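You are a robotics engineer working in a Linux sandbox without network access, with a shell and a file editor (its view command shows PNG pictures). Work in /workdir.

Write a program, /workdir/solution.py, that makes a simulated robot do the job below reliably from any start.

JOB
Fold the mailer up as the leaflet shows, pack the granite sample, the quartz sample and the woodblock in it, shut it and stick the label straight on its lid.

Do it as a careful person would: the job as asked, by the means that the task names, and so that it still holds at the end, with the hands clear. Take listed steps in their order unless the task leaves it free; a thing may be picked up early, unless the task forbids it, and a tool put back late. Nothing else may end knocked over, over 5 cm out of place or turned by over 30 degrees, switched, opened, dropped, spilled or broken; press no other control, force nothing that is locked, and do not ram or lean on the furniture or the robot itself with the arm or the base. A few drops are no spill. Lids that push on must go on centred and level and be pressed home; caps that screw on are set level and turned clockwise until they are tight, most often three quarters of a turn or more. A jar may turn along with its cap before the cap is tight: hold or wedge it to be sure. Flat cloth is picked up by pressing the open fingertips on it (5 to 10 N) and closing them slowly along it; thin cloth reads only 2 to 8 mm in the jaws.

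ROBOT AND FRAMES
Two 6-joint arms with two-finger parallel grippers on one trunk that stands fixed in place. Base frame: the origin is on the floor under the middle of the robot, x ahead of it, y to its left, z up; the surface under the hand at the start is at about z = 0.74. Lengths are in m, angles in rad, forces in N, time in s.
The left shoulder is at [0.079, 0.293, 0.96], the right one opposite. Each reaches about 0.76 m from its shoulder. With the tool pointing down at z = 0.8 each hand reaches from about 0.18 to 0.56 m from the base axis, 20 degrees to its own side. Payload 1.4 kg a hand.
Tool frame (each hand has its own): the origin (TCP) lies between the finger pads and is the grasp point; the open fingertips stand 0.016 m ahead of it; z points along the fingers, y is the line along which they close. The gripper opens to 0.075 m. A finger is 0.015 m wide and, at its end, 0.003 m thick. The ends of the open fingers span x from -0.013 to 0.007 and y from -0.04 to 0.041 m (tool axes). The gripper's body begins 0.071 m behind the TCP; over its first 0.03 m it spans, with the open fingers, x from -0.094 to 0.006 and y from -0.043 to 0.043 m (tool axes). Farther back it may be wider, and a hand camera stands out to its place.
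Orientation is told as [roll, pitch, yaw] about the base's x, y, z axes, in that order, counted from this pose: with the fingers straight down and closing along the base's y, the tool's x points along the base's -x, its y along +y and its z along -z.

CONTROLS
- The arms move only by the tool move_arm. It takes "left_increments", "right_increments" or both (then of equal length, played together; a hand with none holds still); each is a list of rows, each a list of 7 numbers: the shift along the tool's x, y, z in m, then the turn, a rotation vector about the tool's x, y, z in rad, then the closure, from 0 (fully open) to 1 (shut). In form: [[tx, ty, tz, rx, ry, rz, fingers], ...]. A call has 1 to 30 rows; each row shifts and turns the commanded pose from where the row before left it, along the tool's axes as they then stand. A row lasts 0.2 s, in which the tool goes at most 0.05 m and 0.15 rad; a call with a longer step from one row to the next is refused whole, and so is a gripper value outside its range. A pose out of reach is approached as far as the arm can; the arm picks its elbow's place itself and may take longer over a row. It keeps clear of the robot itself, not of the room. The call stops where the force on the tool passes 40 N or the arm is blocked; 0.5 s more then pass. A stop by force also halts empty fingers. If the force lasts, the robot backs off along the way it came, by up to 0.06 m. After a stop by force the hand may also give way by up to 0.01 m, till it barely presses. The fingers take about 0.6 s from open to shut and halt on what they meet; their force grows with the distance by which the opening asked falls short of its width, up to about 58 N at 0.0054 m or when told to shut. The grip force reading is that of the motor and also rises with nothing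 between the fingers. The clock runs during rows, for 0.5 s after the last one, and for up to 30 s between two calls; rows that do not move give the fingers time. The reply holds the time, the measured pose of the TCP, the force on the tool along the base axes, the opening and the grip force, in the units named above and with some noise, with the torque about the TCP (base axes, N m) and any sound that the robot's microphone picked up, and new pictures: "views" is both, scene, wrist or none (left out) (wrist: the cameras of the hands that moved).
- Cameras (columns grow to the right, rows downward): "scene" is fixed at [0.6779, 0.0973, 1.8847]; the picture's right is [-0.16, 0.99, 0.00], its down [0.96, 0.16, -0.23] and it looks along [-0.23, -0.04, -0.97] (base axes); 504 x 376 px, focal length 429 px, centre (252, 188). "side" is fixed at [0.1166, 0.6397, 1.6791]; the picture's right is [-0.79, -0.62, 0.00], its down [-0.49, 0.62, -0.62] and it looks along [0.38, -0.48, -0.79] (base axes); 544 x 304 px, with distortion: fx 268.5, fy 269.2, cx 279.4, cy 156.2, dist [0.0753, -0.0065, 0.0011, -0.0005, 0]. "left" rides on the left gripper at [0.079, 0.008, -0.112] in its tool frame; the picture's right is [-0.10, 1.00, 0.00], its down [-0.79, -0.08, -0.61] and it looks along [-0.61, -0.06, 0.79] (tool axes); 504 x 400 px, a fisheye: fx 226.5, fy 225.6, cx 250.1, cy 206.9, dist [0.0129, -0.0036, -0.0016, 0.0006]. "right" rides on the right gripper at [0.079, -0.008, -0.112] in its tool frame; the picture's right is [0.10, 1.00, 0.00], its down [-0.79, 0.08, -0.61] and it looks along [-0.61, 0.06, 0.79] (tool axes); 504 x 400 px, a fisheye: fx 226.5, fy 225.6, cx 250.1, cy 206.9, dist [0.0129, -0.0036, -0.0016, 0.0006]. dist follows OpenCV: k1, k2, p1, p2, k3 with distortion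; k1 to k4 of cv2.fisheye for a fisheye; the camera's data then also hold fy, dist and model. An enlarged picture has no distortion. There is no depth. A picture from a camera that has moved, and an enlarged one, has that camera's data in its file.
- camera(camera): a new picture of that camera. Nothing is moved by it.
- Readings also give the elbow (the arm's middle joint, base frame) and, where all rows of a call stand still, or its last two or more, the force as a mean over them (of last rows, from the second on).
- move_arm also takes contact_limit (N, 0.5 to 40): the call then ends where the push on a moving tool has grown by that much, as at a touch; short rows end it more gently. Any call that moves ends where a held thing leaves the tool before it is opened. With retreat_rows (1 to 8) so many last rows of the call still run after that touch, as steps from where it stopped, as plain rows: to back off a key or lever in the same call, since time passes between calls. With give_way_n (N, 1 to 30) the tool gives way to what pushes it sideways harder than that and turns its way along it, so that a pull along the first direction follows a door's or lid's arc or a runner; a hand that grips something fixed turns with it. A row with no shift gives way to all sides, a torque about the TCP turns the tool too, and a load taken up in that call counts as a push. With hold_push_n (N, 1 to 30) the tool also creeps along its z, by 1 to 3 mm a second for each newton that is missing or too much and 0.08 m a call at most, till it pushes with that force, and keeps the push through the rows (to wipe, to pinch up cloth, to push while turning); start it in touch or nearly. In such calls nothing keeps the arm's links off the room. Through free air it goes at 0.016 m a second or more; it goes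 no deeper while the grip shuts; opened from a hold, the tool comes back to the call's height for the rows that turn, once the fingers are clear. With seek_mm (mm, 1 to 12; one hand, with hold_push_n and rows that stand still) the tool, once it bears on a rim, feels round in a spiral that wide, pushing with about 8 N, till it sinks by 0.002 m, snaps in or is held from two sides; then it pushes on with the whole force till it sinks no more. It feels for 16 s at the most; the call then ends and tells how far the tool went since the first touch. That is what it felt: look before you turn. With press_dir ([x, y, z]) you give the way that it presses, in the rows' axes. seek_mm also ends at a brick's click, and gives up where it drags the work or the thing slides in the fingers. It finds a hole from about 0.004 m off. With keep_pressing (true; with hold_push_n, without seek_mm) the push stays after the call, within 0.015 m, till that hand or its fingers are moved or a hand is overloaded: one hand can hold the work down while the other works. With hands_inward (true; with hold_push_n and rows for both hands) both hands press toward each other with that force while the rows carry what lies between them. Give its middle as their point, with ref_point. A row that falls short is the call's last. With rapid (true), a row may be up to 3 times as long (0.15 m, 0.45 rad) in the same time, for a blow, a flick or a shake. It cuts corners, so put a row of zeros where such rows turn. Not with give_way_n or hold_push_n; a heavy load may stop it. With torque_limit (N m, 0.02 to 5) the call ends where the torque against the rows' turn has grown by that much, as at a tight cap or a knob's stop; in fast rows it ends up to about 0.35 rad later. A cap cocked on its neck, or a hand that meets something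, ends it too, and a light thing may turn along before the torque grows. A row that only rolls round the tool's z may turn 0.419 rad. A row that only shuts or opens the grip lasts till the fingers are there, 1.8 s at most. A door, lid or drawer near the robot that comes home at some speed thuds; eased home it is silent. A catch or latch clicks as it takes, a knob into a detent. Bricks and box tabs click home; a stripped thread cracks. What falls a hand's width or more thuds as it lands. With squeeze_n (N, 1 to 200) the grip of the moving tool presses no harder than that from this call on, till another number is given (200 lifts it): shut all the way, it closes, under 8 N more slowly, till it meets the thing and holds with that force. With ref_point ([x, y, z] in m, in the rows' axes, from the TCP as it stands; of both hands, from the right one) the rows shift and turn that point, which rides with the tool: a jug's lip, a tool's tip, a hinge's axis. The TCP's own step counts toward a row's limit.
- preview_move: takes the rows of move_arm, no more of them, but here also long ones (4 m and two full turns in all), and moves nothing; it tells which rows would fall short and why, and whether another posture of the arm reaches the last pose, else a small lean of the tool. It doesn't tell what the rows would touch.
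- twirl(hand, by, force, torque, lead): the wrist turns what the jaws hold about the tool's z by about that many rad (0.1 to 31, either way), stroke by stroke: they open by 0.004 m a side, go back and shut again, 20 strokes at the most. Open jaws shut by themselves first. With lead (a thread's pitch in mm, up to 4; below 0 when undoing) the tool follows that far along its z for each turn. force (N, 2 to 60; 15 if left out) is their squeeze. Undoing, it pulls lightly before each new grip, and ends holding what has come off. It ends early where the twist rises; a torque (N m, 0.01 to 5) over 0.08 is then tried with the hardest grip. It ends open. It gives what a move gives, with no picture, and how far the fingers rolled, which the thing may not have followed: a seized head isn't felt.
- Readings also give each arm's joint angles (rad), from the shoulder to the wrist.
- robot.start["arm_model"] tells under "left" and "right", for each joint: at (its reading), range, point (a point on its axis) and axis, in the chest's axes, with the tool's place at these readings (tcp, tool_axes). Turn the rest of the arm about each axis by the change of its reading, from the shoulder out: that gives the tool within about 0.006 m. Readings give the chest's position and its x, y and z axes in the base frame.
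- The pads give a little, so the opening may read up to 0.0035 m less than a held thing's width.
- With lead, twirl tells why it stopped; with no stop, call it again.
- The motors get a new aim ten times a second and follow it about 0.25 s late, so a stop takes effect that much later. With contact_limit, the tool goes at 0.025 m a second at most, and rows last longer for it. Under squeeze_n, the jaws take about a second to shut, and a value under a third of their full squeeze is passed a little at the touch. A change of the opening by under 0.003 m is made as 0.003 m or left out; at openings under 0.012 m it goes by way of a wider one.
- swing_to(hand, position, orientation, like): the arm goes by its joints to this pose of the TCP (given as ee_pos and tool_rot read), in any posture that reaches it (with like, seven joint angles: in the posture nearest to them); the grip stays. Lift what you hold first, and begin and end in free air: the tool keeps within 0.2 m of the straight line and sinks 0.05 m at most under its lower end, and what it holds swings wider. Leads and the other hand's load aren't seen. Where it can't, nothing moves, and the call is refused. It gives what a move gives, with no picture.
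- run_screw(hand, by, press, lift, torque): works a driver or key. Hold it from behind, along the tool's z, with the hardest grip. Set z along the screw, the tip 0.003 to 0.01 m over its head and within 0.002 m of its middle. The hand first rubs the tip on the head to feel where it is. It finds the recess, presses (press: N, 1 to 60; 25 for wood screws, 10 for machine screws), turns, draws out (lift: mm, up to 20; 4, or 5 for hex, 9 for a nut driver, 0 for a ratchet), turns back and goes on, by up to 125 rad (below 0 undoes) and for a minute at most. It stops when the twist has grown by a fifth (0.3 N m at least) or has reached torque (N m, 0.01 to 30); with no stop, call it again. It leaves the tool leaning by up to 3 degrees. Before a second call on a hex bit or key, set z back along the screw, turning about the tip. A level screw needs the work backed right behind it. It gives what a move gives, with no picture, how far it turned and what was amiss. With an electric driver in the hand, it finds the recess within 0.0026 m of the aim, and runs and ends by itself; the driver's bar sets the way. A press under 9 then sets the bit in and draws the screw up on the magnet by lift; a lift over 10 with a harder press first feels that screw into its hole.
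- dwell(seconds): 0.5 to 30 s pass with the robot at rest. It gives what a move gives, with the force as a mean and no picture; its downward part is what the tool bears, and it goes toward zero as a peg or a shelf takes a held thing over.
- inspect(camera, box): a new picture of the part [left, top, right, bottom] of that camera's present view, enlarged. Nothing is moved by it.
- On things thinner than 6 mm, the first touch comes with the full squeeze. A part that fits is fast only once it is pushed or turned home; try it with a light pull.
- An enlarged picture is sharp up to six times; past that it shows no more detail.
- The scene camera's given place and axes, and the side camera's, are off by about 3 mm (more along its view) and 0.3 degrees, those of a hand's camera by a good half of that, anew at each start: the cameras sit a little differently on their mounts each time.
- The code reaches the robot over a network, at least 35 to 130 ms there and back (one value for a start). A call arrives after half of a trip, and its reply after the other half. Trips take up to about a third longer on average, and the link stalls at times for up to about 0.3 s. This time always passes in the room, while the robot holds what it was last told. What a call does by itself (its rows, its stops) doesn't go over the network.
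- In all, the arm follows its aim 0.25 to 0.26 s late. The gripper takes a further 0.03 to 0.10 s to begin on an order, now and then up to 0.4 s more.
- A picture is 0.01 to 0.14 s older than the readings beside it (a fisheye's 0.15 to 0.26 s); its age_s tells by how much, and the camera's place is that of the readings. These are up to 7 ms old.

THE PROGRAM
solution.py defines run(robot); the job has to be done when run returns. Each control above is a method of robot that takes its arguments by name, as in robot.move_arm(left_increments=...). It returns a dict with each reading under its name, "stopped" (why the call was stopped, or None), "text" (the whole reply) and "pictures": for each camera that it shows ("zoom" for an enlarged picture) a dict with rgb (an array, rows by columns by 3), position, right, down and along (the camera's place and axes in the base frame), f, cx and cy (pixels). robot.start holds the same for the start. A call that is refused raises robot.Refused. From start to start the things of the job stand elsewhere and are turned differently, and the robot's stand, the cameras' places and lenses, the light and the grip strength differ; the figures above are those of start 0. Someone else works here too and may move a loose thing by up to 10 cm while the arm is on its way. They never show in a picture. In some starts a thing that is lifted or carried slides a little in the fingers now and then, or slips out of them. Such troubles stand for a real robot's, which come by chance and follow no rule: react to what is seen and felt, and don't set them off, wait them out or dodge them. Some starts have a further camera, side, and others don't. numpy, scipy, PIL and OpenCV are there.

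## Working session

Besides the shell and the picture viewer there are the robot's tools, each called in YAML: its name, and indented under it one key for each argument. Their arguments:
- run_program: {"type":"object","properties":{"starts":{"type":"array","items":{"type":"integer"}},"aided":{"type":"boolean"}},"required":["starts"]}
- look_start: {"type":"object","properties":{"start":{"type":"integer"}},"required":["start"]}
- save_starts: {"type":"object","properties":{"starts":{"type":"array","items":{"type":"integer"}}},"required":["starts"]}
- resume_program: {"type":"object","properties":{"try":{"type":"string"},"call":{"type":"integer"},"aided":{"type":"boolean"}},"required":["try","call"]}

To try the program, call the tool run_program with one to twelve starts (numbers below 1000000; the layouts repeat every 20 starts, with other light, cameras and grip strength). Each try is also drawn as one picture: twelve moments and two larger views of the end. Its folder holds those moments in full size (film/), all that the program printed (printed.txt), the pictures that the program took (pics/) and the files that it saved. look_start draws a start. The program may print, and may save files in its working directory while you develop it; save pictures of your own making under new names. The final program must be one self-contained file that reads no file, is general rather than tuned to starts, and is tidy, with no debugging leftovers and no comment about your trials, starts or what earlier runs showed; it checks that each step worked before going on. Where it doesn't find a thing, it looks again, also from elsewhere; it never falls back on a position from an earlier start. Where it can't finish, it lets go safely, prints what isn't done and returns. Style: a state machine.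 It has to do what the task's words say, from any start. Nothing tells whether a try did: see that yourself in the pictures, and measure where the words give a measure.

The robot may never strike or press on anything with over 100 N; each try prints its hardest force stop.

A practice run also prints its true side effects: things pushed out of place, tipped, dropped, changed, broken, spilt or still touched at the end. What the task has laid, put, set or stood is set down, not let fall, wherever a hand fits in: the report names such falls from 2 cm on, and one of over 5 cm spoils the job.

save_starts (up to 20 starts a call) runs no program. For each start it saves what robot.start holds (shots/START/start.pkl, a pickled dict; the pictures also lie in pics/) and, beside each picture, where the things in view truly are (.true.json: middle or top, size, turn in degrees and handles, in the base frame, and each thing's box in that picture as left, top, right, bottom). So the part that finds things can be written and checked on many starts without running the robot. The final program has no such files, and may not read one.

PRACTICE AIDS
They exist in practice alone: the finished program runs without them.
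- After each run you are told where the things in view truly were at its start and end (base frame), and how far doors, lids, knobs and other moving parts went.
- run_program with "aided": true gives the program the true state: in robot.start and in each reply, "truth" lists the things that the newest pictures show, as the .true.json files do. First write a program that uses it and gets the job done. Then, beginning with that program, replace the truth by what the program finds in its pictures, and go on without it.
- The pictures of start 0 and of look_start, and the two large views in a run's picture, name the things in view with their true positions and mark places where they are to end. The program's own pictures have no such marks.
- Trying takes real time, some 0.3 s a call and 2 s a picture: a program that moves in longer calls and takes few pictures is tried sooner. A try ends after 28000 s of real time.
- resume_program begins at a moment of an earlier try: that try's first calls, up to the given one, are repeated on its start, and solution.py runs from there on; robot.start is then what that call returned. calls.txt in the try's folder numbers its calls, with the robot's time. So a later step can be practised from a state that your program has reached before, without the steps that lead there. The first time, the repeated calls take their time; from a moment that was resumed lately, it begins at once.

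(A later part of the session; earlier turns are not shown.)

```bash
cd /workdir; cat src/h_job.py
```

```text
class Job(Bench):
    """The steps of the job. Each state returns the name of the next one."""

    def survey(self):
        self.park(*SIDE)
        self.rig.overview()
        self.mailer = search_blank(self.rig.scene)
        if self.mailer is None:
            raise Trouble("the blank is not to be seen")
        return "calibrate"

    def calibrate(self):
        scene, shots = self.rig.overview(self.mailer.at(0, 47, 0), 0.33), []
        for hand, s in SIDE.items():
            x, y, _ = self.mailer.at(0, 47, 0) - SHOULDER[hand]
            bearing = np.clip(-s * math.degrees(math.atan2(y, x)), 0, 42)
            for swing, heading, tilt, lean, far, z in (
                    (-10, -40, 10, 0, 0.32, 0.84), (0, -15, 30, -20, 0.46, 0.81), (5, 15, 10, 18, 0.38, 0.80),
                    (-10, 60, 30, 0, 0.41, 0.81), (16, 60, 8, -15, 0.35, 0.80), (0, 10, 20, 0, 0.33, 0.84)):
                out = np.array(cos_sin(-s * (bearing + swing))) * min(far, math.hypot(x, y) + 0.04)
                pose = tool(-s * (bearing + swing + heading), tilt, -s * lean)
                self.rig.go({hand: [dict(at=np.r_[SHOULDER[hand][:2] + out, z], tool=pose, gap=0.0)]}, rest=2)
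                shots.append((hand, *self.rig.snap(hand)))
            self.park(hand)
        self.mailer, used = self.rig.calibrate(shots, scene, self.mailer)
        if used < 3:
            raise Trouble("the hand cameras do not find the blank")
        self.edge = near_edge(self.rig.place_scene(self.rig.scene))
        return "to_edge"

    def stroke(self, goal):
        """Slides and turns the flat blank to a pose close by, with a fingertip of each hand pressed on it."""
        start, turn = self.mailer, wrap(goal.yaw - self.mailer.yaw)
        count = math.ceil(max(abs(turn) / 0.06, np.linalg.norm(goal.p - start.p) / 0.012, 3))
        poses = []
        for t in np.linspace(0, 1, count + 1):
            R = rot(EZ, start.yaw + turn * t)
            poses.append(Mailer(start.at(0, 47, 0) * (1 - t) + goal.at(0, 47, 0) * t - R[:, 1] * 47 * MM, R))
        spots = [(s * u, v) for s in (-1, 1) for u, v in ((140, 20), (75, 30), (70, 90), (65, 190))] + [(0, 200)]
        if start.angles["front"] < 5:
            spots += [(-75, -30), (75, -30), (-70, -90), (70, -90), (0, -85)]
        paths = [np.array([pose.at(u, v, CARD + 1) for pose in poses]) for u, v in spots]

        def merit(left, right):
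            reach = max(np.linalg.norm(path - SHOULDER[hand], axis=1).max() for hand, path in zip(SIDE, (left, right)))
            nearest = min(left[:, 0].min(), right[:, 0].min()) - self.edge
            return min((left - right)[:, 1].min() - 0.14, 0.62 - reach, 2 * (nearest - 0.02))

        chosen = dict(zip(SIDE, max(((a, b) for a in paths for b in paths), key=lambda pair: merit(*pair))))
        ways = {}
        for hand, path in chosen.items():
            far = path[np.argmax(np.linalg.norm(path - SHOULDER[hand], axis=1))]
            R = tool(-15 * SIDE[hand], np.interp(np.linalg.norm((far - SHOULDER[hand])[:2]), (0.36, 0.6), (5, 38)))
            ways[hand] = [dict(at=path[0] + 0.09 * EZ, tool=R, gap=0.0, pad=0), dict(at=path[0] + 0.014 * EZ)]
        self.rig.go(ways)
        for hand, path in chosen.items():
            ways[hand] = [dict(at=path[0], pace=0.004), dict(push=-5 * EZ, rows=2)]
            for before, at in zip(path, path[1:]):
                slide = at - before
                ways[hand].append(dict(at=at, push=2.5 * slide / (np.linalg.norm(slide) + 0.002) - 5 * EZ))
        self.rig.go(ways, rest=1)
        self.note("slid")
        for _ in range(3):
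            short = {hand: (path[-1] - self.arms[hand].tip) * (1, 1, 0) for hand, path in chosen.items()}
            if max(map(np.linalg.norm, short.values())) < 0.004:
                break
            self.rig.go({hand: [dict(at=self.arms[hand].aim["at"] + 1.3 * short[hand], rows=2)] for hand in SIDE}, rest=1)
            self.note("slid")
        self.rig.go({hand: [dict(at=np.r_[arm.tip[:2], arm.aim["at"][2]], push=NO_PUSH, rows=2),
                            dict(at=arm.tip + 0.09 * EZ)] for hand, arm in self.arms.items()})
        self.mailer = goal

    def place(self, goal):
        for _ in range(3):
            self.stroke(goal)
            self.hand = "right"
            self.observe("right")
            if abs(wrap(goal.yaw - self.mailer.yaw)) < 0.06 and np.linalg.norm(goal.p - self.mailer.p) < 0.008:
                break

    def to_edge(self):
        self.place(Mailer.lying(self.edge + 0.122 - np.clip(self.edge - 0.175, 0.016, 0.026), self.lane, -math.pi / 2))
        return "front_wall"

    def to_middle(self):
        self.place(Mailer.lying(0.395, self.lane, -math.pi / 2, self.mailer.angles))
        return "ears"

    def hold(self, u, v, push, pose):
        """The helper presses the floor down with its shut fingertips."""
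        z = CARD + 6 * cos_sin(pose[1])[1]
        self.work(helper=land(u, v, z, push, over=self.aim_of(OTHER[self.hand])[2], tool=pose, gap=0, pad=0))
        self.note("hold")

    def pry(self, flap, inward, onward, top, pose=None, spin=0.0):
        """Lifts a flat panel's edge by the friction of an open finger's pad, far enough for a crease to keep some.

        With `spin` the hand, held as `pose`, turns along by that share of the panel's angle."""
        reach, outside = flap.length, flap.at(0, flap.length + 11)
        way = [dict(at=(*outside[:2], 14)), dict(at=(*outside[:2], -1), pace=4), dict(push=(0, 0, -4), rows=2),
               dict(at=flap.at(0, reach + 5, 1.5), push=(0, 0, -2), rows=2),
               dict(at=flap.at(0, reach, 1.5), push=flap.push(0, 4, -2), rows=3),
               dict(push=flap.push(0, inward, -2), rows=3)]
        for a in sweep(0, top, 3)[1:]:
            way.append(dict(at=flap.at(a, reach - 6 * spin * (a / top) ** 2) - (0, 0, 1.5),
                            push=flap.push(a, inward, onward * min(1, 0.3 + a / 13))))
            if spin:
                way[-1]["tool"] = rot(EX, -math.radians(spin * a)) @ tool(*pose)
        self.work(way, rest=2)
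        self.note("pried")
        self.work([dict(push=(0, 0, 0), rows=2), dict(at=flap.at(top, reach + 14), rows=2)], rest=2)

    def fold_over(self, flap, angle, poses, depth, need, last, seconds=0):
        """Takes a free edge onto the pad of an open finger, `depth` above its tip, and lays the panel over to `last`.

        The hand goes from the first of its two poses to the second; `need` is the push that the crease takes."""
        reach, under = flap.length, hand_up(poses[0]) * depth
        edge, beside = flap.at(angle, reach), flap.at(0, reach + 9)
        gaps = self.arms[self.hand].aim["gap"] / MM, 26
        way = [dict(at=(*beside[:2], edge[2] + 12)), dict(at=(*beside[:2], edge[2] - under[2]), pace=6),
               dict(at=edge - under, tool=poses[0], push=flap.push(angle, 2, 0), pace=5), dict(rows=2)]
        for a in sweep(angle, 50, 5)[1:]:
            load = need * min(1, (a - angle) / 15)
            way.append(dict(at=flap.at(a, reach) - under, push=flap.push(a, 2 + 0.6 * load, load),
                            tool=blend(a, (30, 90), poses), gap=np.interp(a, (20, 60), gaps)))
        self.work(way)
        self.note("caught")
        way = [dict(at=flap.at(a, reach - 11, 1.5), push=flap.push(a, 0, 1.2 * need), tool=blend(a, (30, 90), poses), gap=26)
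               for a in sweep(60, last, 9)]
        self.work(way, rest=2)
        self.note("folded")
        if seconds:
            self.rig.wait(seconds)
        way = [dict(at=flap.at(a, reach - 11, 1.5), push=(0, 0, 0)) for a in sweep(last, 70, 18)]
        self.work(way + [dict(at=(*flap.at(70, reach - 11)[:2], 95))], rest=2)

    def front_wall(self):
        """The front wall, which stands out over the table's edge, is taken from below and bent well over."""
        self.hand = "right"
        lean = np.interp(self.mailer.at(40, -122, 0)[0], (0.175, 0.225), (8, 19))
        self.work([dict(at=(40, -105, 70), tool=(92, 2, 0), pad=1, gap=75), dict(at=(40, -110, 22), tool=(92, 2, -lean))],
                  [dict(at=(-3, 30, 60), tool=(-52, 28, -26), gap=0, pad=0)], rest=2)
        self.observe(self.hand)
        self.hold(-3, 30, 19, (-52, 28, -26))
        self.fold_over(Flap((40, -59, 1.5), (0, -1, 0), 63), 0, [(92, 2, -lean), (90, 35, -18)],
                       min(16, 75 * cos_sin(lean)[1] - 3.5), 3.0, 148, 20)
        self.observe(self.hand, {"front": 88})
        self.work(helper=self.lift_off("left"))
        if self.mailer.angles["front"] < 70:
            raise Trouble("the front wall does not stand")
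        return "to_middle"

    def ears(self):
        for self.hand in ("right", "left"):
            self.work([dict(at=(150, -70, 100), tool=(-30, 25, 10), gap=0, pad=0)],
                      [dict(at=(-60, 25, 110), tool=(-95, 38, 0), gap=0, pad=0)], rest=2)
            self.observe(self.hand, {"front": self.mailer.angles["front"]})
            self.hold(-60, 25, 18, (-95, 38, 0))
            self.front_ear()
            self.back_ear()
            self.work(self.lift_off(self.hand), self.lift_off(OTHER[self.hand]))
        return "sides"

    def sides(self):
        for self.hand in ("right", "left"):
            self.work([dict(at=(245, 0, 140), tool=(-18, 8, 8), pad=-1, gap=70)],
                      [dict(at=(-50, 8, 140), tool=(-35, 20, -8), gap=0, pad=0)])
            self.hold(-50, 8, 16, (-35, 20, -8))
            self.side()
            self.work(helper=self.lift_off(OTHER[self.hand], 140))
        return "back_wall"

    def front_ear(self):
        """The shut fingertips swing the ear round, low down so that the soft wall is hardly pushed."""
        name, wall = self.hand + " front ear", Flap((99.8, -59, 1.5), (0, -1, 0), 63)
        angle = self.mailer.angles["front"]
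        flap = Flap(wall.at(angle, 17), (1, 0, 0), 55, wall.along(angle + 90))

        def finger(a, behind=3.5):
            return dict(at=flap.at(a, 42, behind), tool=blend(a, (0, 156), [(-62, 30, 24), (58, 20, 24)]))

        first = finger(0, 16)
        way = [dict(first, at=first["at"] + (0, 0, 70)), first]
        self.work(way + [dict(finger(a), push=flap.push(a, 0, 1.3)) for a in sweep(0, 156, 12)], rest=3)
        self.note("ear folded")
        way = [dict(finger(a), push=(0, 0, 0)) for a in sweep(156, 65, 24)]
        self.work(way + [dict(at=finger(65)["at"] + (10, 0, 75))], rest=2)
        self.observe(self.hand, {name: 82, "front": angle})

    def back_ear(self):
        name, flap = self.hand + " back ear", Flap((99.8, 85, 1.5), (1, 0, 0), 55.2)
        self.work([dict(at=(166, 85, 90), tool=(-15, 17, 8), pad=-1, gap=50), dict(at=(166, 85, 50))], rest=2)
        self.observe(self.hand)
        for inward in (4, 6):
            self.pry(flap, inward, 0.9, 42)
            self.observe(self.hand, {name: 16})
            if self.mailer.angles[name] > 7:
                break
        else:
            raise Trouble(f"the {name} does not come up")
        angle = self.mailer.angles[name]
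        self.fold_over(flap, angle, [(0, 27, 20), (0, 27, 8)], min(15, flap.at(angle, 55)[2] - 3), 0.9, 158)
        self.observe(self.hand, {name: 84})

    def side(self):
        outer, top, pose = self.hand + " outer", self.hand + " top", (-18, 8, 8)
        flap = Flap((103.3, 0, 1.5), (1, 0, 0), 131.2)
        self.work([dict(at=(245, 0, 50))], rest=2)
        self.observe(self.hand)
        for inward in (3, 5):
            self.pry(flap, inward, 0.75, 42, pose, 0.8)
            self.observe(self.hand, {outer: 5, top: 20})
            u, _, z = self.side_point(self.mailer.angles[outer], self.mailer.angles[top], 68)
            if z > 14:
                break
        else:
            raise Trouble(f"the {self.hand} side does not come up")
        bend, first = self.mailer.angles[top], self.mailer.angles[outer]
        under = np.array([0, 0, min(18, z - 4)])
        way = [dict(at=(250, 0, z + 15), tool=(0, 20, 25), gap=50), dict(at=(u + 3, 0, z - under[2]), pace=8)]
        for a in sweep(first, 88, 6):
            way.append(dict(at=self.side_point(a, bend + 6, 68) - under - (np.interp(a, (0, 88), (8, 0)), 0, 0),
                            push=(-0.8, 0, 0.5), tool=(0, 20, np.interp(a, (0, 88), (25, 10)))))
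        self.work(way, rest=2)
        self.note("side up")
        self.work([dict(at=self.side_point(a, bend, 68) - under, push=(0, 0, 0)) for a in sweep(88, 35, 14)]
                  + [dict(at=(210, 0, 140))], rest=2)
        self.observe(self.hand, {outer: 45, top: bend})

    @staticmethod
    def side_point(outer, bend, radius, behind=0.0, v=0.0):
        """A place on a side's inner wall, for the outer wall's angle and the bend at its top."""
        crease = Flap((103.3, v, 1.5), (1, 0, 0), 63).at(outer, 63)
        strip = Flap(crease, (1, 0, 0), 6.9).at(outer + min(bend, 90), 6.9)
        return Flap(strip, (1, 0, 0), 61.3).at(outer + bend, radius - 6.9, behind)

    def back_wall(self):
        self.hand = "right"
        wall = Flap((99.8, 59, 1.5), (0, 1, 0), 63)

        def grip(angle):
            pose = 0, np.interp(angle, (0, 85), (14, 45)), np.interp(angle, (0, 85), (7, 7))
            return dict(at=wall.at(angle, 43, -38) - 7 * hand_up(pose) + (np.interp(angle, (0, 85), (4, 2)), 0, 0), tool=pose)

        first = grip(0)
        self.work([dict(first, at=first["at"] + (0, -20, 70), gap=34, pad=0)],
                  [dict(at=(45, -15, 130), tool=(-10, 24, -26), gap=0, pad=0)], rest=2)
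        self.observe(self.hand, {"right back ear": self.mailer.angles["right back ear"]})
        self.hold(45, -15, 20, (-10, 24, -26))
        self.work([dict(first, pace=12)])
        self.work([dict(gap=0, rows=5)], squeeze_n=6)
        self.note("gripped")
        self.work([dict(grip(a), push=wall.push(a + 41, 0, 4)) for a in sweep(0, 86, 5)], rest=2)
        self.note("cranked", ("right", "left", "side"))
        self.work([dict(rows=3)], squeeze_n=200)
        self.mailer = self.mailer.folded({"back": 86})
        self.work(helper=self.lift_off("left", 150))
        self.note("held", ("right", "left", "side"))
        return "first_side"

    def roll(self):
        """Stands a side up and rolls its inner wall in, until the tabs sit in the floor's slots."""
        outer, top, v = self.hand + " outer", self.hand + " top", -12
        first, bend = self.mailer.angles[outer], self.mailer.angles[top] + self.mailer.angles[self.hand + " inner"]
        beside = self.side_point(first, bend, 52, 22, v)
        way = [dict(at=(*beside[:2], 150), tool=(14, 28, 0), pad=1, gap=70), dict(at=beside)]
        way += [dict(at=self.side_point(a, bend, 52, 5, v), push=(-1, 0, 0)) for a in sweep(first, 90, 8)]
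        self.work(way, rest=1)
        self.note("stood")
        way = []
        for b in sweep(bend, 172, 6):
            at, (c, s) = self.side_point(90, b, 50, 3, v), cos_sin(b)
            outside = np.interp(b, (70, 95, 115, 130), (128, 113, 107, 105))
            way.append(dict(at=at, gap=min(70, outside - at[0]), push=(-2.2 * max(c, 0) - np.interp(b, (110, 140), (1, 0)), 0, -2 * s),
                            tool=(np.interp(b, (120, 160), (14, 0)), 28, np.interp(b, (50, 85, 115, 160), (0, -9, -9, 0)))))
        self.work(way[:len(way) // 2], rest=1)
        self.note("half")
        self.work(way[len(way) // 2:], rest=1)
        self.note("rolled")
        self.work([dict(at=(99.85, v, 18), pad=0, gap=9, push=(0, 0, 0), rows=3), dict(gap=0, rows=3)])
        self.note("pinched")
        self.mailer = self.mailer.folded({outer: 90, top: 90, self.hand + " inner": 90})

    def first_side(self):
        self.hand = "left"
        self.work(helper=[dict(push=self.arms["right"].aim["push"] @ self.mailer.R * (-1, 1, 1) - (0, 0, 4))])
        self.roll()
        self.work([dict(push=(0, 0, -8))])
        self.work(helper=[dict(push=(0, 0, 0), rows=2), dict(gap=34, rows=3), dict(at=(-99.8, -30, 150))])
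        self.note("released", ("right", "side"))
        return "second_side"

    def second_side(self):
        self.hand = "right"
        self.work([dict(at=(150, -30, 150), tool=(0, 28, 0))], rest=2)
        self.observe(self.hand, {"right outer": self.mailer.angles["right outer"]})
        self.roll()
        self.work([dict(gap=40, rows=4), dict(at=(99.85, -50, 120))], [dict(push=(0, 0, 0), gap=40, rows=4), dict(at=(-99.85, -50, 120))], rest=2)
        self.note("let go", ("left", "right", "side", "scene"))
        return None
```

```bash
cd /workdir; cat src/a_kin.py src/b_cam.py src/c_model.py src/d_track.py
```

```text
import math

import cv2
import numpy as np
from scipy.spatial.transform import Rotation

DOWN = np.diag([-1.0, 1.0, -1.0])
EX, EY, EZ = np.eye(3)
SIDE = {"left": 1.0, "right": -1.0}
Q_LOW = np.array([-2.58309, -1.53589, 0.03491, -1.53589, 0.03491, -2.05949])
Q_HIGH = np.array([3.01942, 2.05949, 3.05433, 1.53589, 3.10669, 2.05949])
Q_ZERO = np.array([0, 0, math.pi / 2, 0, math.pi / 2, 0])


def unit(v):
    v = np.asarray(v, float)
    return v / np.linalg.norm(v)


def rot(axis, angle):
    x, y, z = axis
    c, s = math.cos(angle), math.sin(angle)
    k = 1 - c
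    return np.array([[c + x * x * k, x * y * k - z * s, x * z * k + y * s],
                     [x * y * k + z * s, c + y * y * k, y * z * k - x * s],
                     [x * z * k - y * s, y * z * k + x * s, c + z * z * k]])


def rotvec(R):
    return Rotation.from_matrix(R).as_rotvec()


def from_rotvec(v):
    a = np.linalg.norm(v)
    return rot(v / a, a) if a > 1e-12 else np.eye(3)


def from_rpy(rpy):
    return Rotation.from_euler("xyz", rpy).as_matrix() @ DOWN


def tool(heading, tilt=0.0, lean=0.0):
    """The tool pointing down with its bulk toward `heading`, tilted back from it and leaning to its right (degrees)."""
    return rot(EZ, math.radians(heading)) @ rot(EY, -math.radians(tilt)) @ rot(EX, math.radians(lean)) @ DOWN


def cos_sin(degrees):
    return math.cos(math.radians(degrees)), math.sin(math.radians(degrees))


def wrap(angle):
    return (angle + math.pi) % (2 * math.pi) - math.pi


def chain(hand, q):
    """Joint points, joint axes and the tool's pose (base frame) for six joint angles."""
    s = SIDE[hand]
    points = np.array([[0.06, 0, 0], [0.08, 0, 0], [0.08, 0, 0.264], [0.325, 0, 0.324],
                       [0.399, 0, 0.324], [0.4343, 0, 0.324], [0.5654, 0, 0.28]])
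    axes = np.array([[0, 0, -s], [0, 1, 0], [0, 1, 0], [0, 1, 0], [0, 0, s], [-s, 0, 0]], float)
    R, p = np.eye(3), np.array([0.06, 0.3 * s, 0.96])
    P, A = [], []
    for j in range(6):
        P.append(p)
        A.append(R @ axes[j])
        R = R @ rot(axes[j], q[j] - Q_ZERO[j])
        p = p + R @ (points[j + 1] - points[j])
    return np.array(P), np.array(A), p, R @ np.array([[0, 0, 1.0], [0, 1, 0], [-1, 0, 0]])


def solve_arm(hand, p, R):
    """The elbow-up joint angles for a tool pose, or None where the wrist is out of reach."""
    s = SIDE[hand]
    z = R[:, 2]
    w = p - 0.044 * R[:, 0] - 0.1664 * z - np.array([0.06, 0.3 * s, 0.96])
    turn = math.atan2(w[1], w[0])
    B = rot(EZ, -turn)
    w, z, y = B @ w, B @ z, B @ R[:, 1]
    pitch = math.atan2(-z[2], z[0])
    if pitch < -math.pi / 2:
        pitch += 2 * math.pi
    swing = math.asin(max(-1.0, min(1.0, z[1])))
    y = (rot(EY, pitch) @ rot(EZ, swing)).T @ y
    roll = math.atan2(y[2], y[1])
    x, h = w[0] - 0.02 - 0.074 * math.cos(pitch), w[2] + 0.074 * math.sin(pitch)
    upper, fore, d = 0.264, math.hypot(0.245, 0.06), math.hypot(x, h)
    c = (d * d - upper * upper - fore * fore) / (2 * upper * fore)
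    if abs(c) > 1:
        return None
    bend = math.acos(c)
    q2 = math.atan2(x, h) - math.atan2(fore * math.sin(bend), upper + fore * c)
    q3 = bend + math.atan2(0.06, 0.245)
    q4 = pitch - q2 - (q3 - math.pi / 2)
    return np.array([-s * turn, q2, q3, q4, math.pi / 2 + s * swing, -s * roll])


def margin(hand, p, R):
    """How far (rad) the nearest joint stays from its stop at this pose; below 0 it is out of reach."""
    q = solve_arm(hand, p, R)
    if q is None:
        return -9.0
    return float(min((q - Q_LOW).min(), (Q_HIGH - q).min(), q[2] - 0.3))


class Picture:
    """One camera picture with its projection."""

    def __init__(self, data):
        self.rgb = np.asarray(data["rgb"])
        self.position = np.array(data["position"], float)
        self.axes = np.array([data["right"], data["down"], data["along"]], float)
        self.f = np.array([data["f"], data.get("fy", data["f"])], float)
        self.centre = np.array([data["cx"], data["cy"]], float) - 0.5
        self.dist = np.array(data.get("dist", [0] * 5), float)
        self.model = data.get("model", "pinhole")

    def project(self, points):
        c = (np.asarray(points, float) - self.position) @ self.axes.T
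        x, y, z = c[..., 0], c[..., 1], c[..., 2]
        k = self.dist
        if self.model == "fisheye":
            r = np.maximum(np.hypot(x, y), 1e-9)
            t = np.arctan2(r, z)
            t2 = t * t
            s = t * (1 + t2 * (k[0] + t2 * (k[1] + t2 * (k[2] + t2 * k[3])))) / r
            x, y = x * s, y * s
        else:
            z = np.maximum(z, 1e-3)
            x, y = x / z, y / z
            r2 = np.minimum(x * x + y * y, 4.0)
            s = 1 + r2 * (k[0] + r2 * (k[1] + r2 * k[4]))
            x, y = (x * s + 2 * k[2] * x * y + k[3] * (r2 + 2 * x * x),
                    y * s + 2 * k[3] * x * y + k[2] * (r2 + 2 * y * y))
        return np.stack([x, y], -1) * self.f + self.centre

    def rays(self, pixels):
        n = (np.asarray(pixels, float).reshape(-1, 2) - self.centre) / self.f
        k = self.dist
        if self.model == "fisheye":
            d = np.maximum(np.hypot(n[:, 0], n[:, 1]), 1e-9)
            t = d.copy()
            for _ in range(8):
                t2 = t * t
                t = d / (1 + t2 * (k[0] + t2 * (k[1] + t2 * (k[2] + t2 * k[3]))))
            c = np.c_[n * (np.sin(t) / d)[:, None], np.cos(t)]
        else:
            n = cv2.undistortPoints(n[:, None], np.eye(3), k)[:, 0]
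            c = np.c_[n, np.ones(len(n))]
        return c @ self.axes

    def on_level(self, pixels, z):
        r = self.rays(pixels)
        return self.position + r * ((z - self.position[2]) / r[:, 2])[:, None]

    def sample(self, points, image=None):
        uv = self.project(points).astype(np.float32)
        return cv2.remap(self.rgb if image is None else image, uv[..., 0], uv[..., 1], cv2.INTER_LINEAR)

MM = 0.001
TABLE = 0.74
CARD = 3.0


def mirrored(half):
    return half + [(-u, v) for u, v in half[::-1] if u]


def cut_pattern():
    """The blank's panels: parent, a point on the crease, the way out from it, and the outline (mm, lying flat).

    u runs to the mailer's right, v from its front wall to its lid. Left and right are those of a person before it."""
    ear = [(99.8, 62.5), (151, 62.5), (155, 66.5), (155, 104), (130, 118.5), (99.8, 120.5)]
    panels = {
        "floor": (None, (0, 0), (0, 0), mirrored([(103.3, -59), (103.3, 59)])),
        "front": ("floor", (0, -59), (0, -1),
                  mirrored([(0, -111), (5.5, -112.5), (9.5, -116.5), (11, -122), (99.8, -122), (99.8, -59)])),
        "back": ("floor", (0, 59), (0, 1), mirrored([(99.8, 59), (99.8, 122)])),
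        "lid": ("back", (0, 122), (0, 1), mirrored([(92, 122), (92, 236.4)])),
        "tuck": ("lid", (0, 236.4), (0, 1),
                 mirrored([(87.5, 236.4), (87.5, 272), (86, 280), (81, 287.5), (74, 292.5), (65, 294)]))}
    for side, s in (("left", -1), ("right", 1)):
        for name, parent, outline in (
                ("front ear", "front", [(u, -v) for u, v in ear]),
                ("back ear", "back", ear),
                ("outer", "floor", [(103.3, -59), (110, -60.5), (166.3, -60.5), (166.3, 60.5), (110, 60.5), (103.3, 59)]),
                ("top", side + " outer", [(166.3, -56.5), (173.2, -56.5), (173.2, 56.5), (166.3, 56.5)]),
                ("inner", side + " top", [(173.2, -56.5), (234.5, -53.5), (234.5, -42), (237.5, -41), (237.5, -21),
                                          (234.5, -20), (234.5, 20), (237.5, 21), (237.5, 41), (234.5, 42),
                                          (234.5, 53.5), (173.2, 56.5)]),
                ("wing", "lid", [(92, 125), (100, 126.5), (110, 131), (120, 139), (130, 150), (138, 161),
                                 (146.5, 174), (146.5, 211.5), (92, 230)])):
            panels[side + " " + name] = (parent, (s * outline[0][0], 0), (s, 0), [(s * u, v) for u, v in outline])
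    return panels


PANELS = cut_pattern()
NAMES = list(PANELS)
SLOTS = [[(a * u, b * v) for u, v in ((94.5, 18.5), (94.5, 43.5), (99.2, 43.5), (99.2, 18.5))]
         for a in (-1, 1) for b in (-1, 1)]


def pattern_map():
    """The flat blank as a picture of panel numbers, four pixels to the millimetre."""
    image = np.full((1800, 2000), 255, np.uint8)
    for number, outline in [(i, PANELS[n][3]) for i, n in enumerate(NAMES)] + [(255, s) for s in SLOTS]:
        cv2.fillPoly(image, [np.round((np.array(outline) + (250, 140)) * 4).astype(np.int32)], number)
    return image


PATTERN = pattern_map()


def panel_at(uv):
    """The number of the panel at these places (mm) of the flat blank, 255 beside it."""
    ij = np.clip(np.nan_to_num(np.round((uv + (250, 140)) * 4)), 0, (1999, 1799)).astype(int)
    return PATTERN[ij[..., 1], ij[..., 0]]


def rim_samples(spacing=3.0):
    """Points along every panel's outline: panel number, place (mm) and outward direction."""
    out = []
    for number, outline in [(i, PANELS[n][3]) for i, n in enumerate(NAMES)] + [(0, s) for s in SLOTS]:
        corners = np.array(outline, float)
        for a, b in zip(corners, np.roll(corners, -1, 0)):
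            length = np.linalg.norm(b - a)
            normal = np.array([b[1] - a[1], a[0] - b[0]]) / length
            if panel_at((a + b) / 2 - 0.8 * normal) != number:
                normal = -normal
            count = int(length / spacing - 0.4)
            out += [(number, *(a + (b - a) * (k + 1) / (count + 1)), *normal) for k in range(count)]
    out = np.array(out)
    return out[:, 0].astype(int), out[:, 1:3], out[:, 3:5]


RIM_PANEL, RIM_PLACE, RIM_OUT = rim_samples()


def lineage(name):
    return [] if name == "floor" else lineage(PANELS[name][0]) + [name]


class Mailer:
    """Where the mailer's floor lies and how far (degrees) each panel is folded."""

    def __init__(self, p, R, angles=None):
        self.p, self.R = np.array(p, float), np.array(R, float)
        self.angles = dict.fromkeys(NAMES[1:], 0.0)
        self.angles.update(angles or {})

    @classmethod
    def lying(cls, x, y, yaw, angles=None):
        return cls((x, y, TABLE), rot(EZ, yaw), angles)

    @property
    def yaw(self):
        return math.atan2(self.R[1, 0], self.R[0, 0])

    def folded(self, angles):
        return Mailer(self.p, self.R, {**self.angles, **angles})

    def at(self, u, v, z):
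        return self.p + self.R @ np.array([u, v, z]) * MM

    def frames(self):
        """For each panel the turn and shift that take its flat middle plane (m) into the base frame."""
        frames = {"floor": (self.R, self.at(0, 0, CARD / 2))}
        for name in NAMES[1:]:
            parent, crease, out, _ = PANELS[name]
            R, p = frames[parent]
            turned = R @ rot((out[1], -out[0], 0), math.radians(self.angles[name]))
            frames[name] = (turned, p + (R - turned)[:, :2] @ crease * MM)
        return frames

    def covers(self, origin, rays):
        """Which panel each ray meets first (255 for none), and after what length."""
        nearest, depth = np.full(len(rays), 255), np.full(len(rays), np.inf)
        for number, (R, p) in enumerate(self.frames().values()):
            o, d = (origin - p) @ R / MM, rays @ R
            length = -o[2] / np.where(np.abs(d[:, 2]) < 1e-9, 1e-9, d[:, 2])
            hit = (panel_at(o[:2] + length[:, None] * d[:, :2]) == number) & (length > 0) & (length * MM < depth)
            nearest[hit], depth[hit] = number, length[hit] * MM
        return nearest, depth

WARMTH_GAP = 0.73


class View(Picture):
    """A picture with its pixels sorted into card (tone near 1) and table (tone near 0)."""

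    def __init__(self, data):
        super().__init__(data)
        smooth = cv2.GaussianBlur(self.rgb.astype(np.float32), (0, 0), 0.9)
        warmth = np.log((smooth[..., 0] + 4) / (smooth[..., 2] + 4))
        levels = np.arange(-0.7, 1.0, 0.01)
        counts = np.histogram(warmth[smooth.max(-1) > 35], np.r_[levels, 1.0])[0].astype(np.float32)
        counts = np.sqrt(cv2.GaussianBlur(counts[None], (0, 0), 4)[0] + 1)
        table = levels[15 + np.argmax(counts[15:75] * counts[88:148])]
        self.red = smooth[..., 0]
        self.tone = ((warmth - table) / WARMTH_GAP).astype(np.float32)
        self.tone[smooth.max(-1) < 14] = 0.5

    def read(self, image, pixels, outside=0.5):
        pixels = pixels.astype(np.float32)
        return cv2.remap(image, pixels[..., 0], pixels[..., 1], cv2.INTER_LINEAR, borderValue=outside)


def outline_points(view, mailer):
    """The points of the mailer's outline in this view: panel, place, pixel, and the picture's outward direction."""
    frames = list(mailer.frames().values())
    R, p = np.array([f[0] for f in frames])[RIM_PANEL], np.array([f[1] for f in frames])[RIM_PANEL]
    middle = p + np.einsum("nij,nj->ni", R[:, :, :2], RIM_PLACE) * MM
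    out = np.einsum("nij,nj->ni", R[:, :, :2], RIM_OUT)
    sight = middle - view.position
    sight /= np.linalg.norm(sight, axis=1)[:, None]
    facing = np.einsum("ni,ni->n", R[:, :, 2], sight)
    points = middle - np.sign(facing)[:, None] * R[:, :, 2] * CARD / 2 * MM
    pixels = view.project(points)
    along = view.project(points + np.cross(R[:, :, 2], out) * MM) - pixels
    across = along[:, ::-1] * (1, -1) / np.maximum(np.linalg.norm(along, axis=1), 1e-9)[:, None]
    across *= np.sign(((view.project(points + out * MM) - pixels) * across).sum(1))[:, None]
    height, width = view.red.shape
    keep = (np.abs(facing) > 0.15) & (sight @ view.axes[2] > 0.3)
    keep &= ((pixels > 4) & (pixels < (width - 5, height - 5))).all(1)
    for beyond in (1.0, 3.2):
        keep[keep] = mailer.covers(view.position, middle[keep] + out[keep] * beyond * MM - view.position)[0] == 255
    return RIM_PANEL[keep], points[keep], pixels[keep], across[keep]


def find_edges(view, pixels, across, reach):
    """How far (px) outward from each pixel the card gives way to the table; nan where it does not."""
    steps = np.arange(-reach - 4, reach + 8.0)
    line = pixels[:, None] + across[:, None] * steps[:, None]
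    red, tone = view.read(view.red, line, 0), view.read(view.tone, line)
    n = len(steps) - 11
    drop = (red[:, 2:n + 4] - red[:, 4:n + 6]) / (red[:, 1:n + 3] + 10)
    before, here, after = drop[:, :-2], drop[:, 1:-1], drop[:, 2:]
    table = np.min([tone[:, 4 + k:4 + k + n] for k in range(1, 7)], 0) < 0.25
    good = (here >= before) & (here > after) & (here > 0.07) & (tone[:, 2:2 + n] > 0.72) & table
    place = steps[4:4 + n] + 0.5 * (before - after) / np.minimum(before - 2 * here + after, -1e-6)
    best = np.argmax(np.where(good, here / (1 + np.abs(place) / reach) ** 2, 0), 1)
    rows = np.arange(len(pixels))
    return np.where(good[rows, best], place[rows, best], np.nan)


def fit_mailer(view, guess, doubt, loose=None, reaches=(24, 16, 10, 6, 4, 3, 3)):
    """Lays the mailer's outline on the picture's.

    doubt: the covariance of the guess's shift and turn; loose: how unsure some creases are (degrees).
    Returns the mailer, what the picture tells of its pose (6 x 6) and how many points of the outline agree."""
    loose = loose or {}
    prior = np.diag(np.r_[np.zeros(6), 1 / np.radians(list(loose.values())) ** 2])
    prior[:6, :6] = np.linalg.inv(doubt)
    x, mailer, told, agreeing = np.zeros(len(prior)), guess, np.zeros_like(prior), 0
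    for reach in reaches:
        panel, points, pixels, across = outline_points(view, mailer)
        miss = find_edges(view, pixels, across, reach) if len(pixels) else np.zeros(0)
        seen = np.isfinite(miss)
        if seen.sum() < 12:
            return guess, np.zeros((6, 6)), 0
        panel, points, pixels, across, miss = panel[seen], points[seen], pixels[seen], across[seen], miss[seen]
        slope = np.stack([((view.project(points + e * 1e-5) - pixels) * across).sum(1) / 1e-5 for e in np.eye(3)], 1)
        J = [*slope.T, *np.cross(points - mailer.p, slope).T]
        frames = mailer.frames()
        for name in loose:
            (R, p), (_, crease, out, _) = frames[name], PANELS[name]
            carried = np.array([name in lineage(n) for n in NAMES])[panel]
            J.append(carried * (np.cross(points - p - R[:, :2] @ crease * MM, slope) @ R @ (out[1], -out[0], 0)))
        J, step = np.array(J).T, np.zeros(len(x))
        for scale in np.geomspace(reach, max(reach / 6, 0.7), 5):
            weight = 1 / (1 + ((miss - J @ step) / scale) ** 2) ** 2
            told = J.T @ (J * weight[:, None]) / (2 * scale) ** 2
            step = np.linalg.solve(told + prior, J.T @ (weight * miss) / (2 * scale) ** 2 - prior @ x)
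        x += step
        turn = from_rotvec(x[3:6])
        mailer = Mailer(guess.p + x[:3], turn @ guess.R,
                        {**guess.angles, **{n: guess.angles[n] + math.degrees(a) for n, a in zip(loose, x[6:])}})
        agreeing = int((np.abs(miss - J @ step) < 1.2).sum())
    if loose:
        told = told[:6, :6] - told[:6, 6:] @ np.linalg.solve((told + prior)[6:, 6:], told[6:, :6])
    return mailer, told, agreeing


def table_map(view, image, low, high, cell, z=TABLE):
    """The picture laid out on a level plane: rows run along x, columns along y."""
    x, y = np.meshgrid(np.arange(low[0], high[0], cell), np.arange(low[1], high[1], cell), indexing="ij")
    return view.read(image, view.project(np.stack([x, y, np.full_like(x, z)], -1)))


def search_blank(view):
    """The flat blank anywhere on the table, or None."""
    cell, low, half = 0.005, np.array([-0.1, -0.6]), 0.32
    tone = table_map(view, view.tone, low, (1.0, 0.85), cell)
    evidence = (tone > 0.7).astype(np.float32) - (tone < 0.3)
    offsets = np.stack(np.meshgrid(*[np.arange(-half, half + 1e-6, cell)] * 2, indexing="ij"), -1) / MM
    best = (-np.inf,)
    for yaw in np.radians(np.arange(0, 360, 4)):
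        inside = (panel_at(offsets @ rot(EZ, yaw)[:2, :2]) != 255).astype(np.float32)
        score = cv2.matchTemplate(evidence, 2 * inside - cv2.dilate(inside, np.ones((9, 9))), cv2.TM_CCORR)
        _, top, _, (j, i) = cv2.minMaxLoc(score)
        best = max(best, (top / inside.sum(), *(low + half + np.array([i, j]) * cell), yaw))
    mailer, _, agreeing = fit_mailer(view, Mailer.lying(*best[1:]), lying_doubt(0.01, 0.06), reaches=(6, 4, 3, 3))
    return Mailer.lying(*mailer.p[:2], mailer.yaw) if best[0] > 0.6 and agreeing > 120 else None


def lying_doubt(shift, turn):
    return np.diag([shift, shift, 1e-5, 1e-5, 1e-5, turn]) ** 2


def near_edge(view):
    """The x of the table's edge before the robot."""
    cell, first = 0.001, 0.12
    tone = np.clip(table_map(view, view.tone, (first, -0.45), (0.42, 0.5), cell), -0.1, 0.45)
    step = np.percentile(tone[:-8] - tone[8:], 55, axis=1)
    weight = np.maximum(step - 0.6 * step.max(), 0) * (np.abs(np.arange(len(step)) - step.argmax()) < 10)
    return first + cell * (4 + weight @ np.arange(len(step)) / weight.sum())
```

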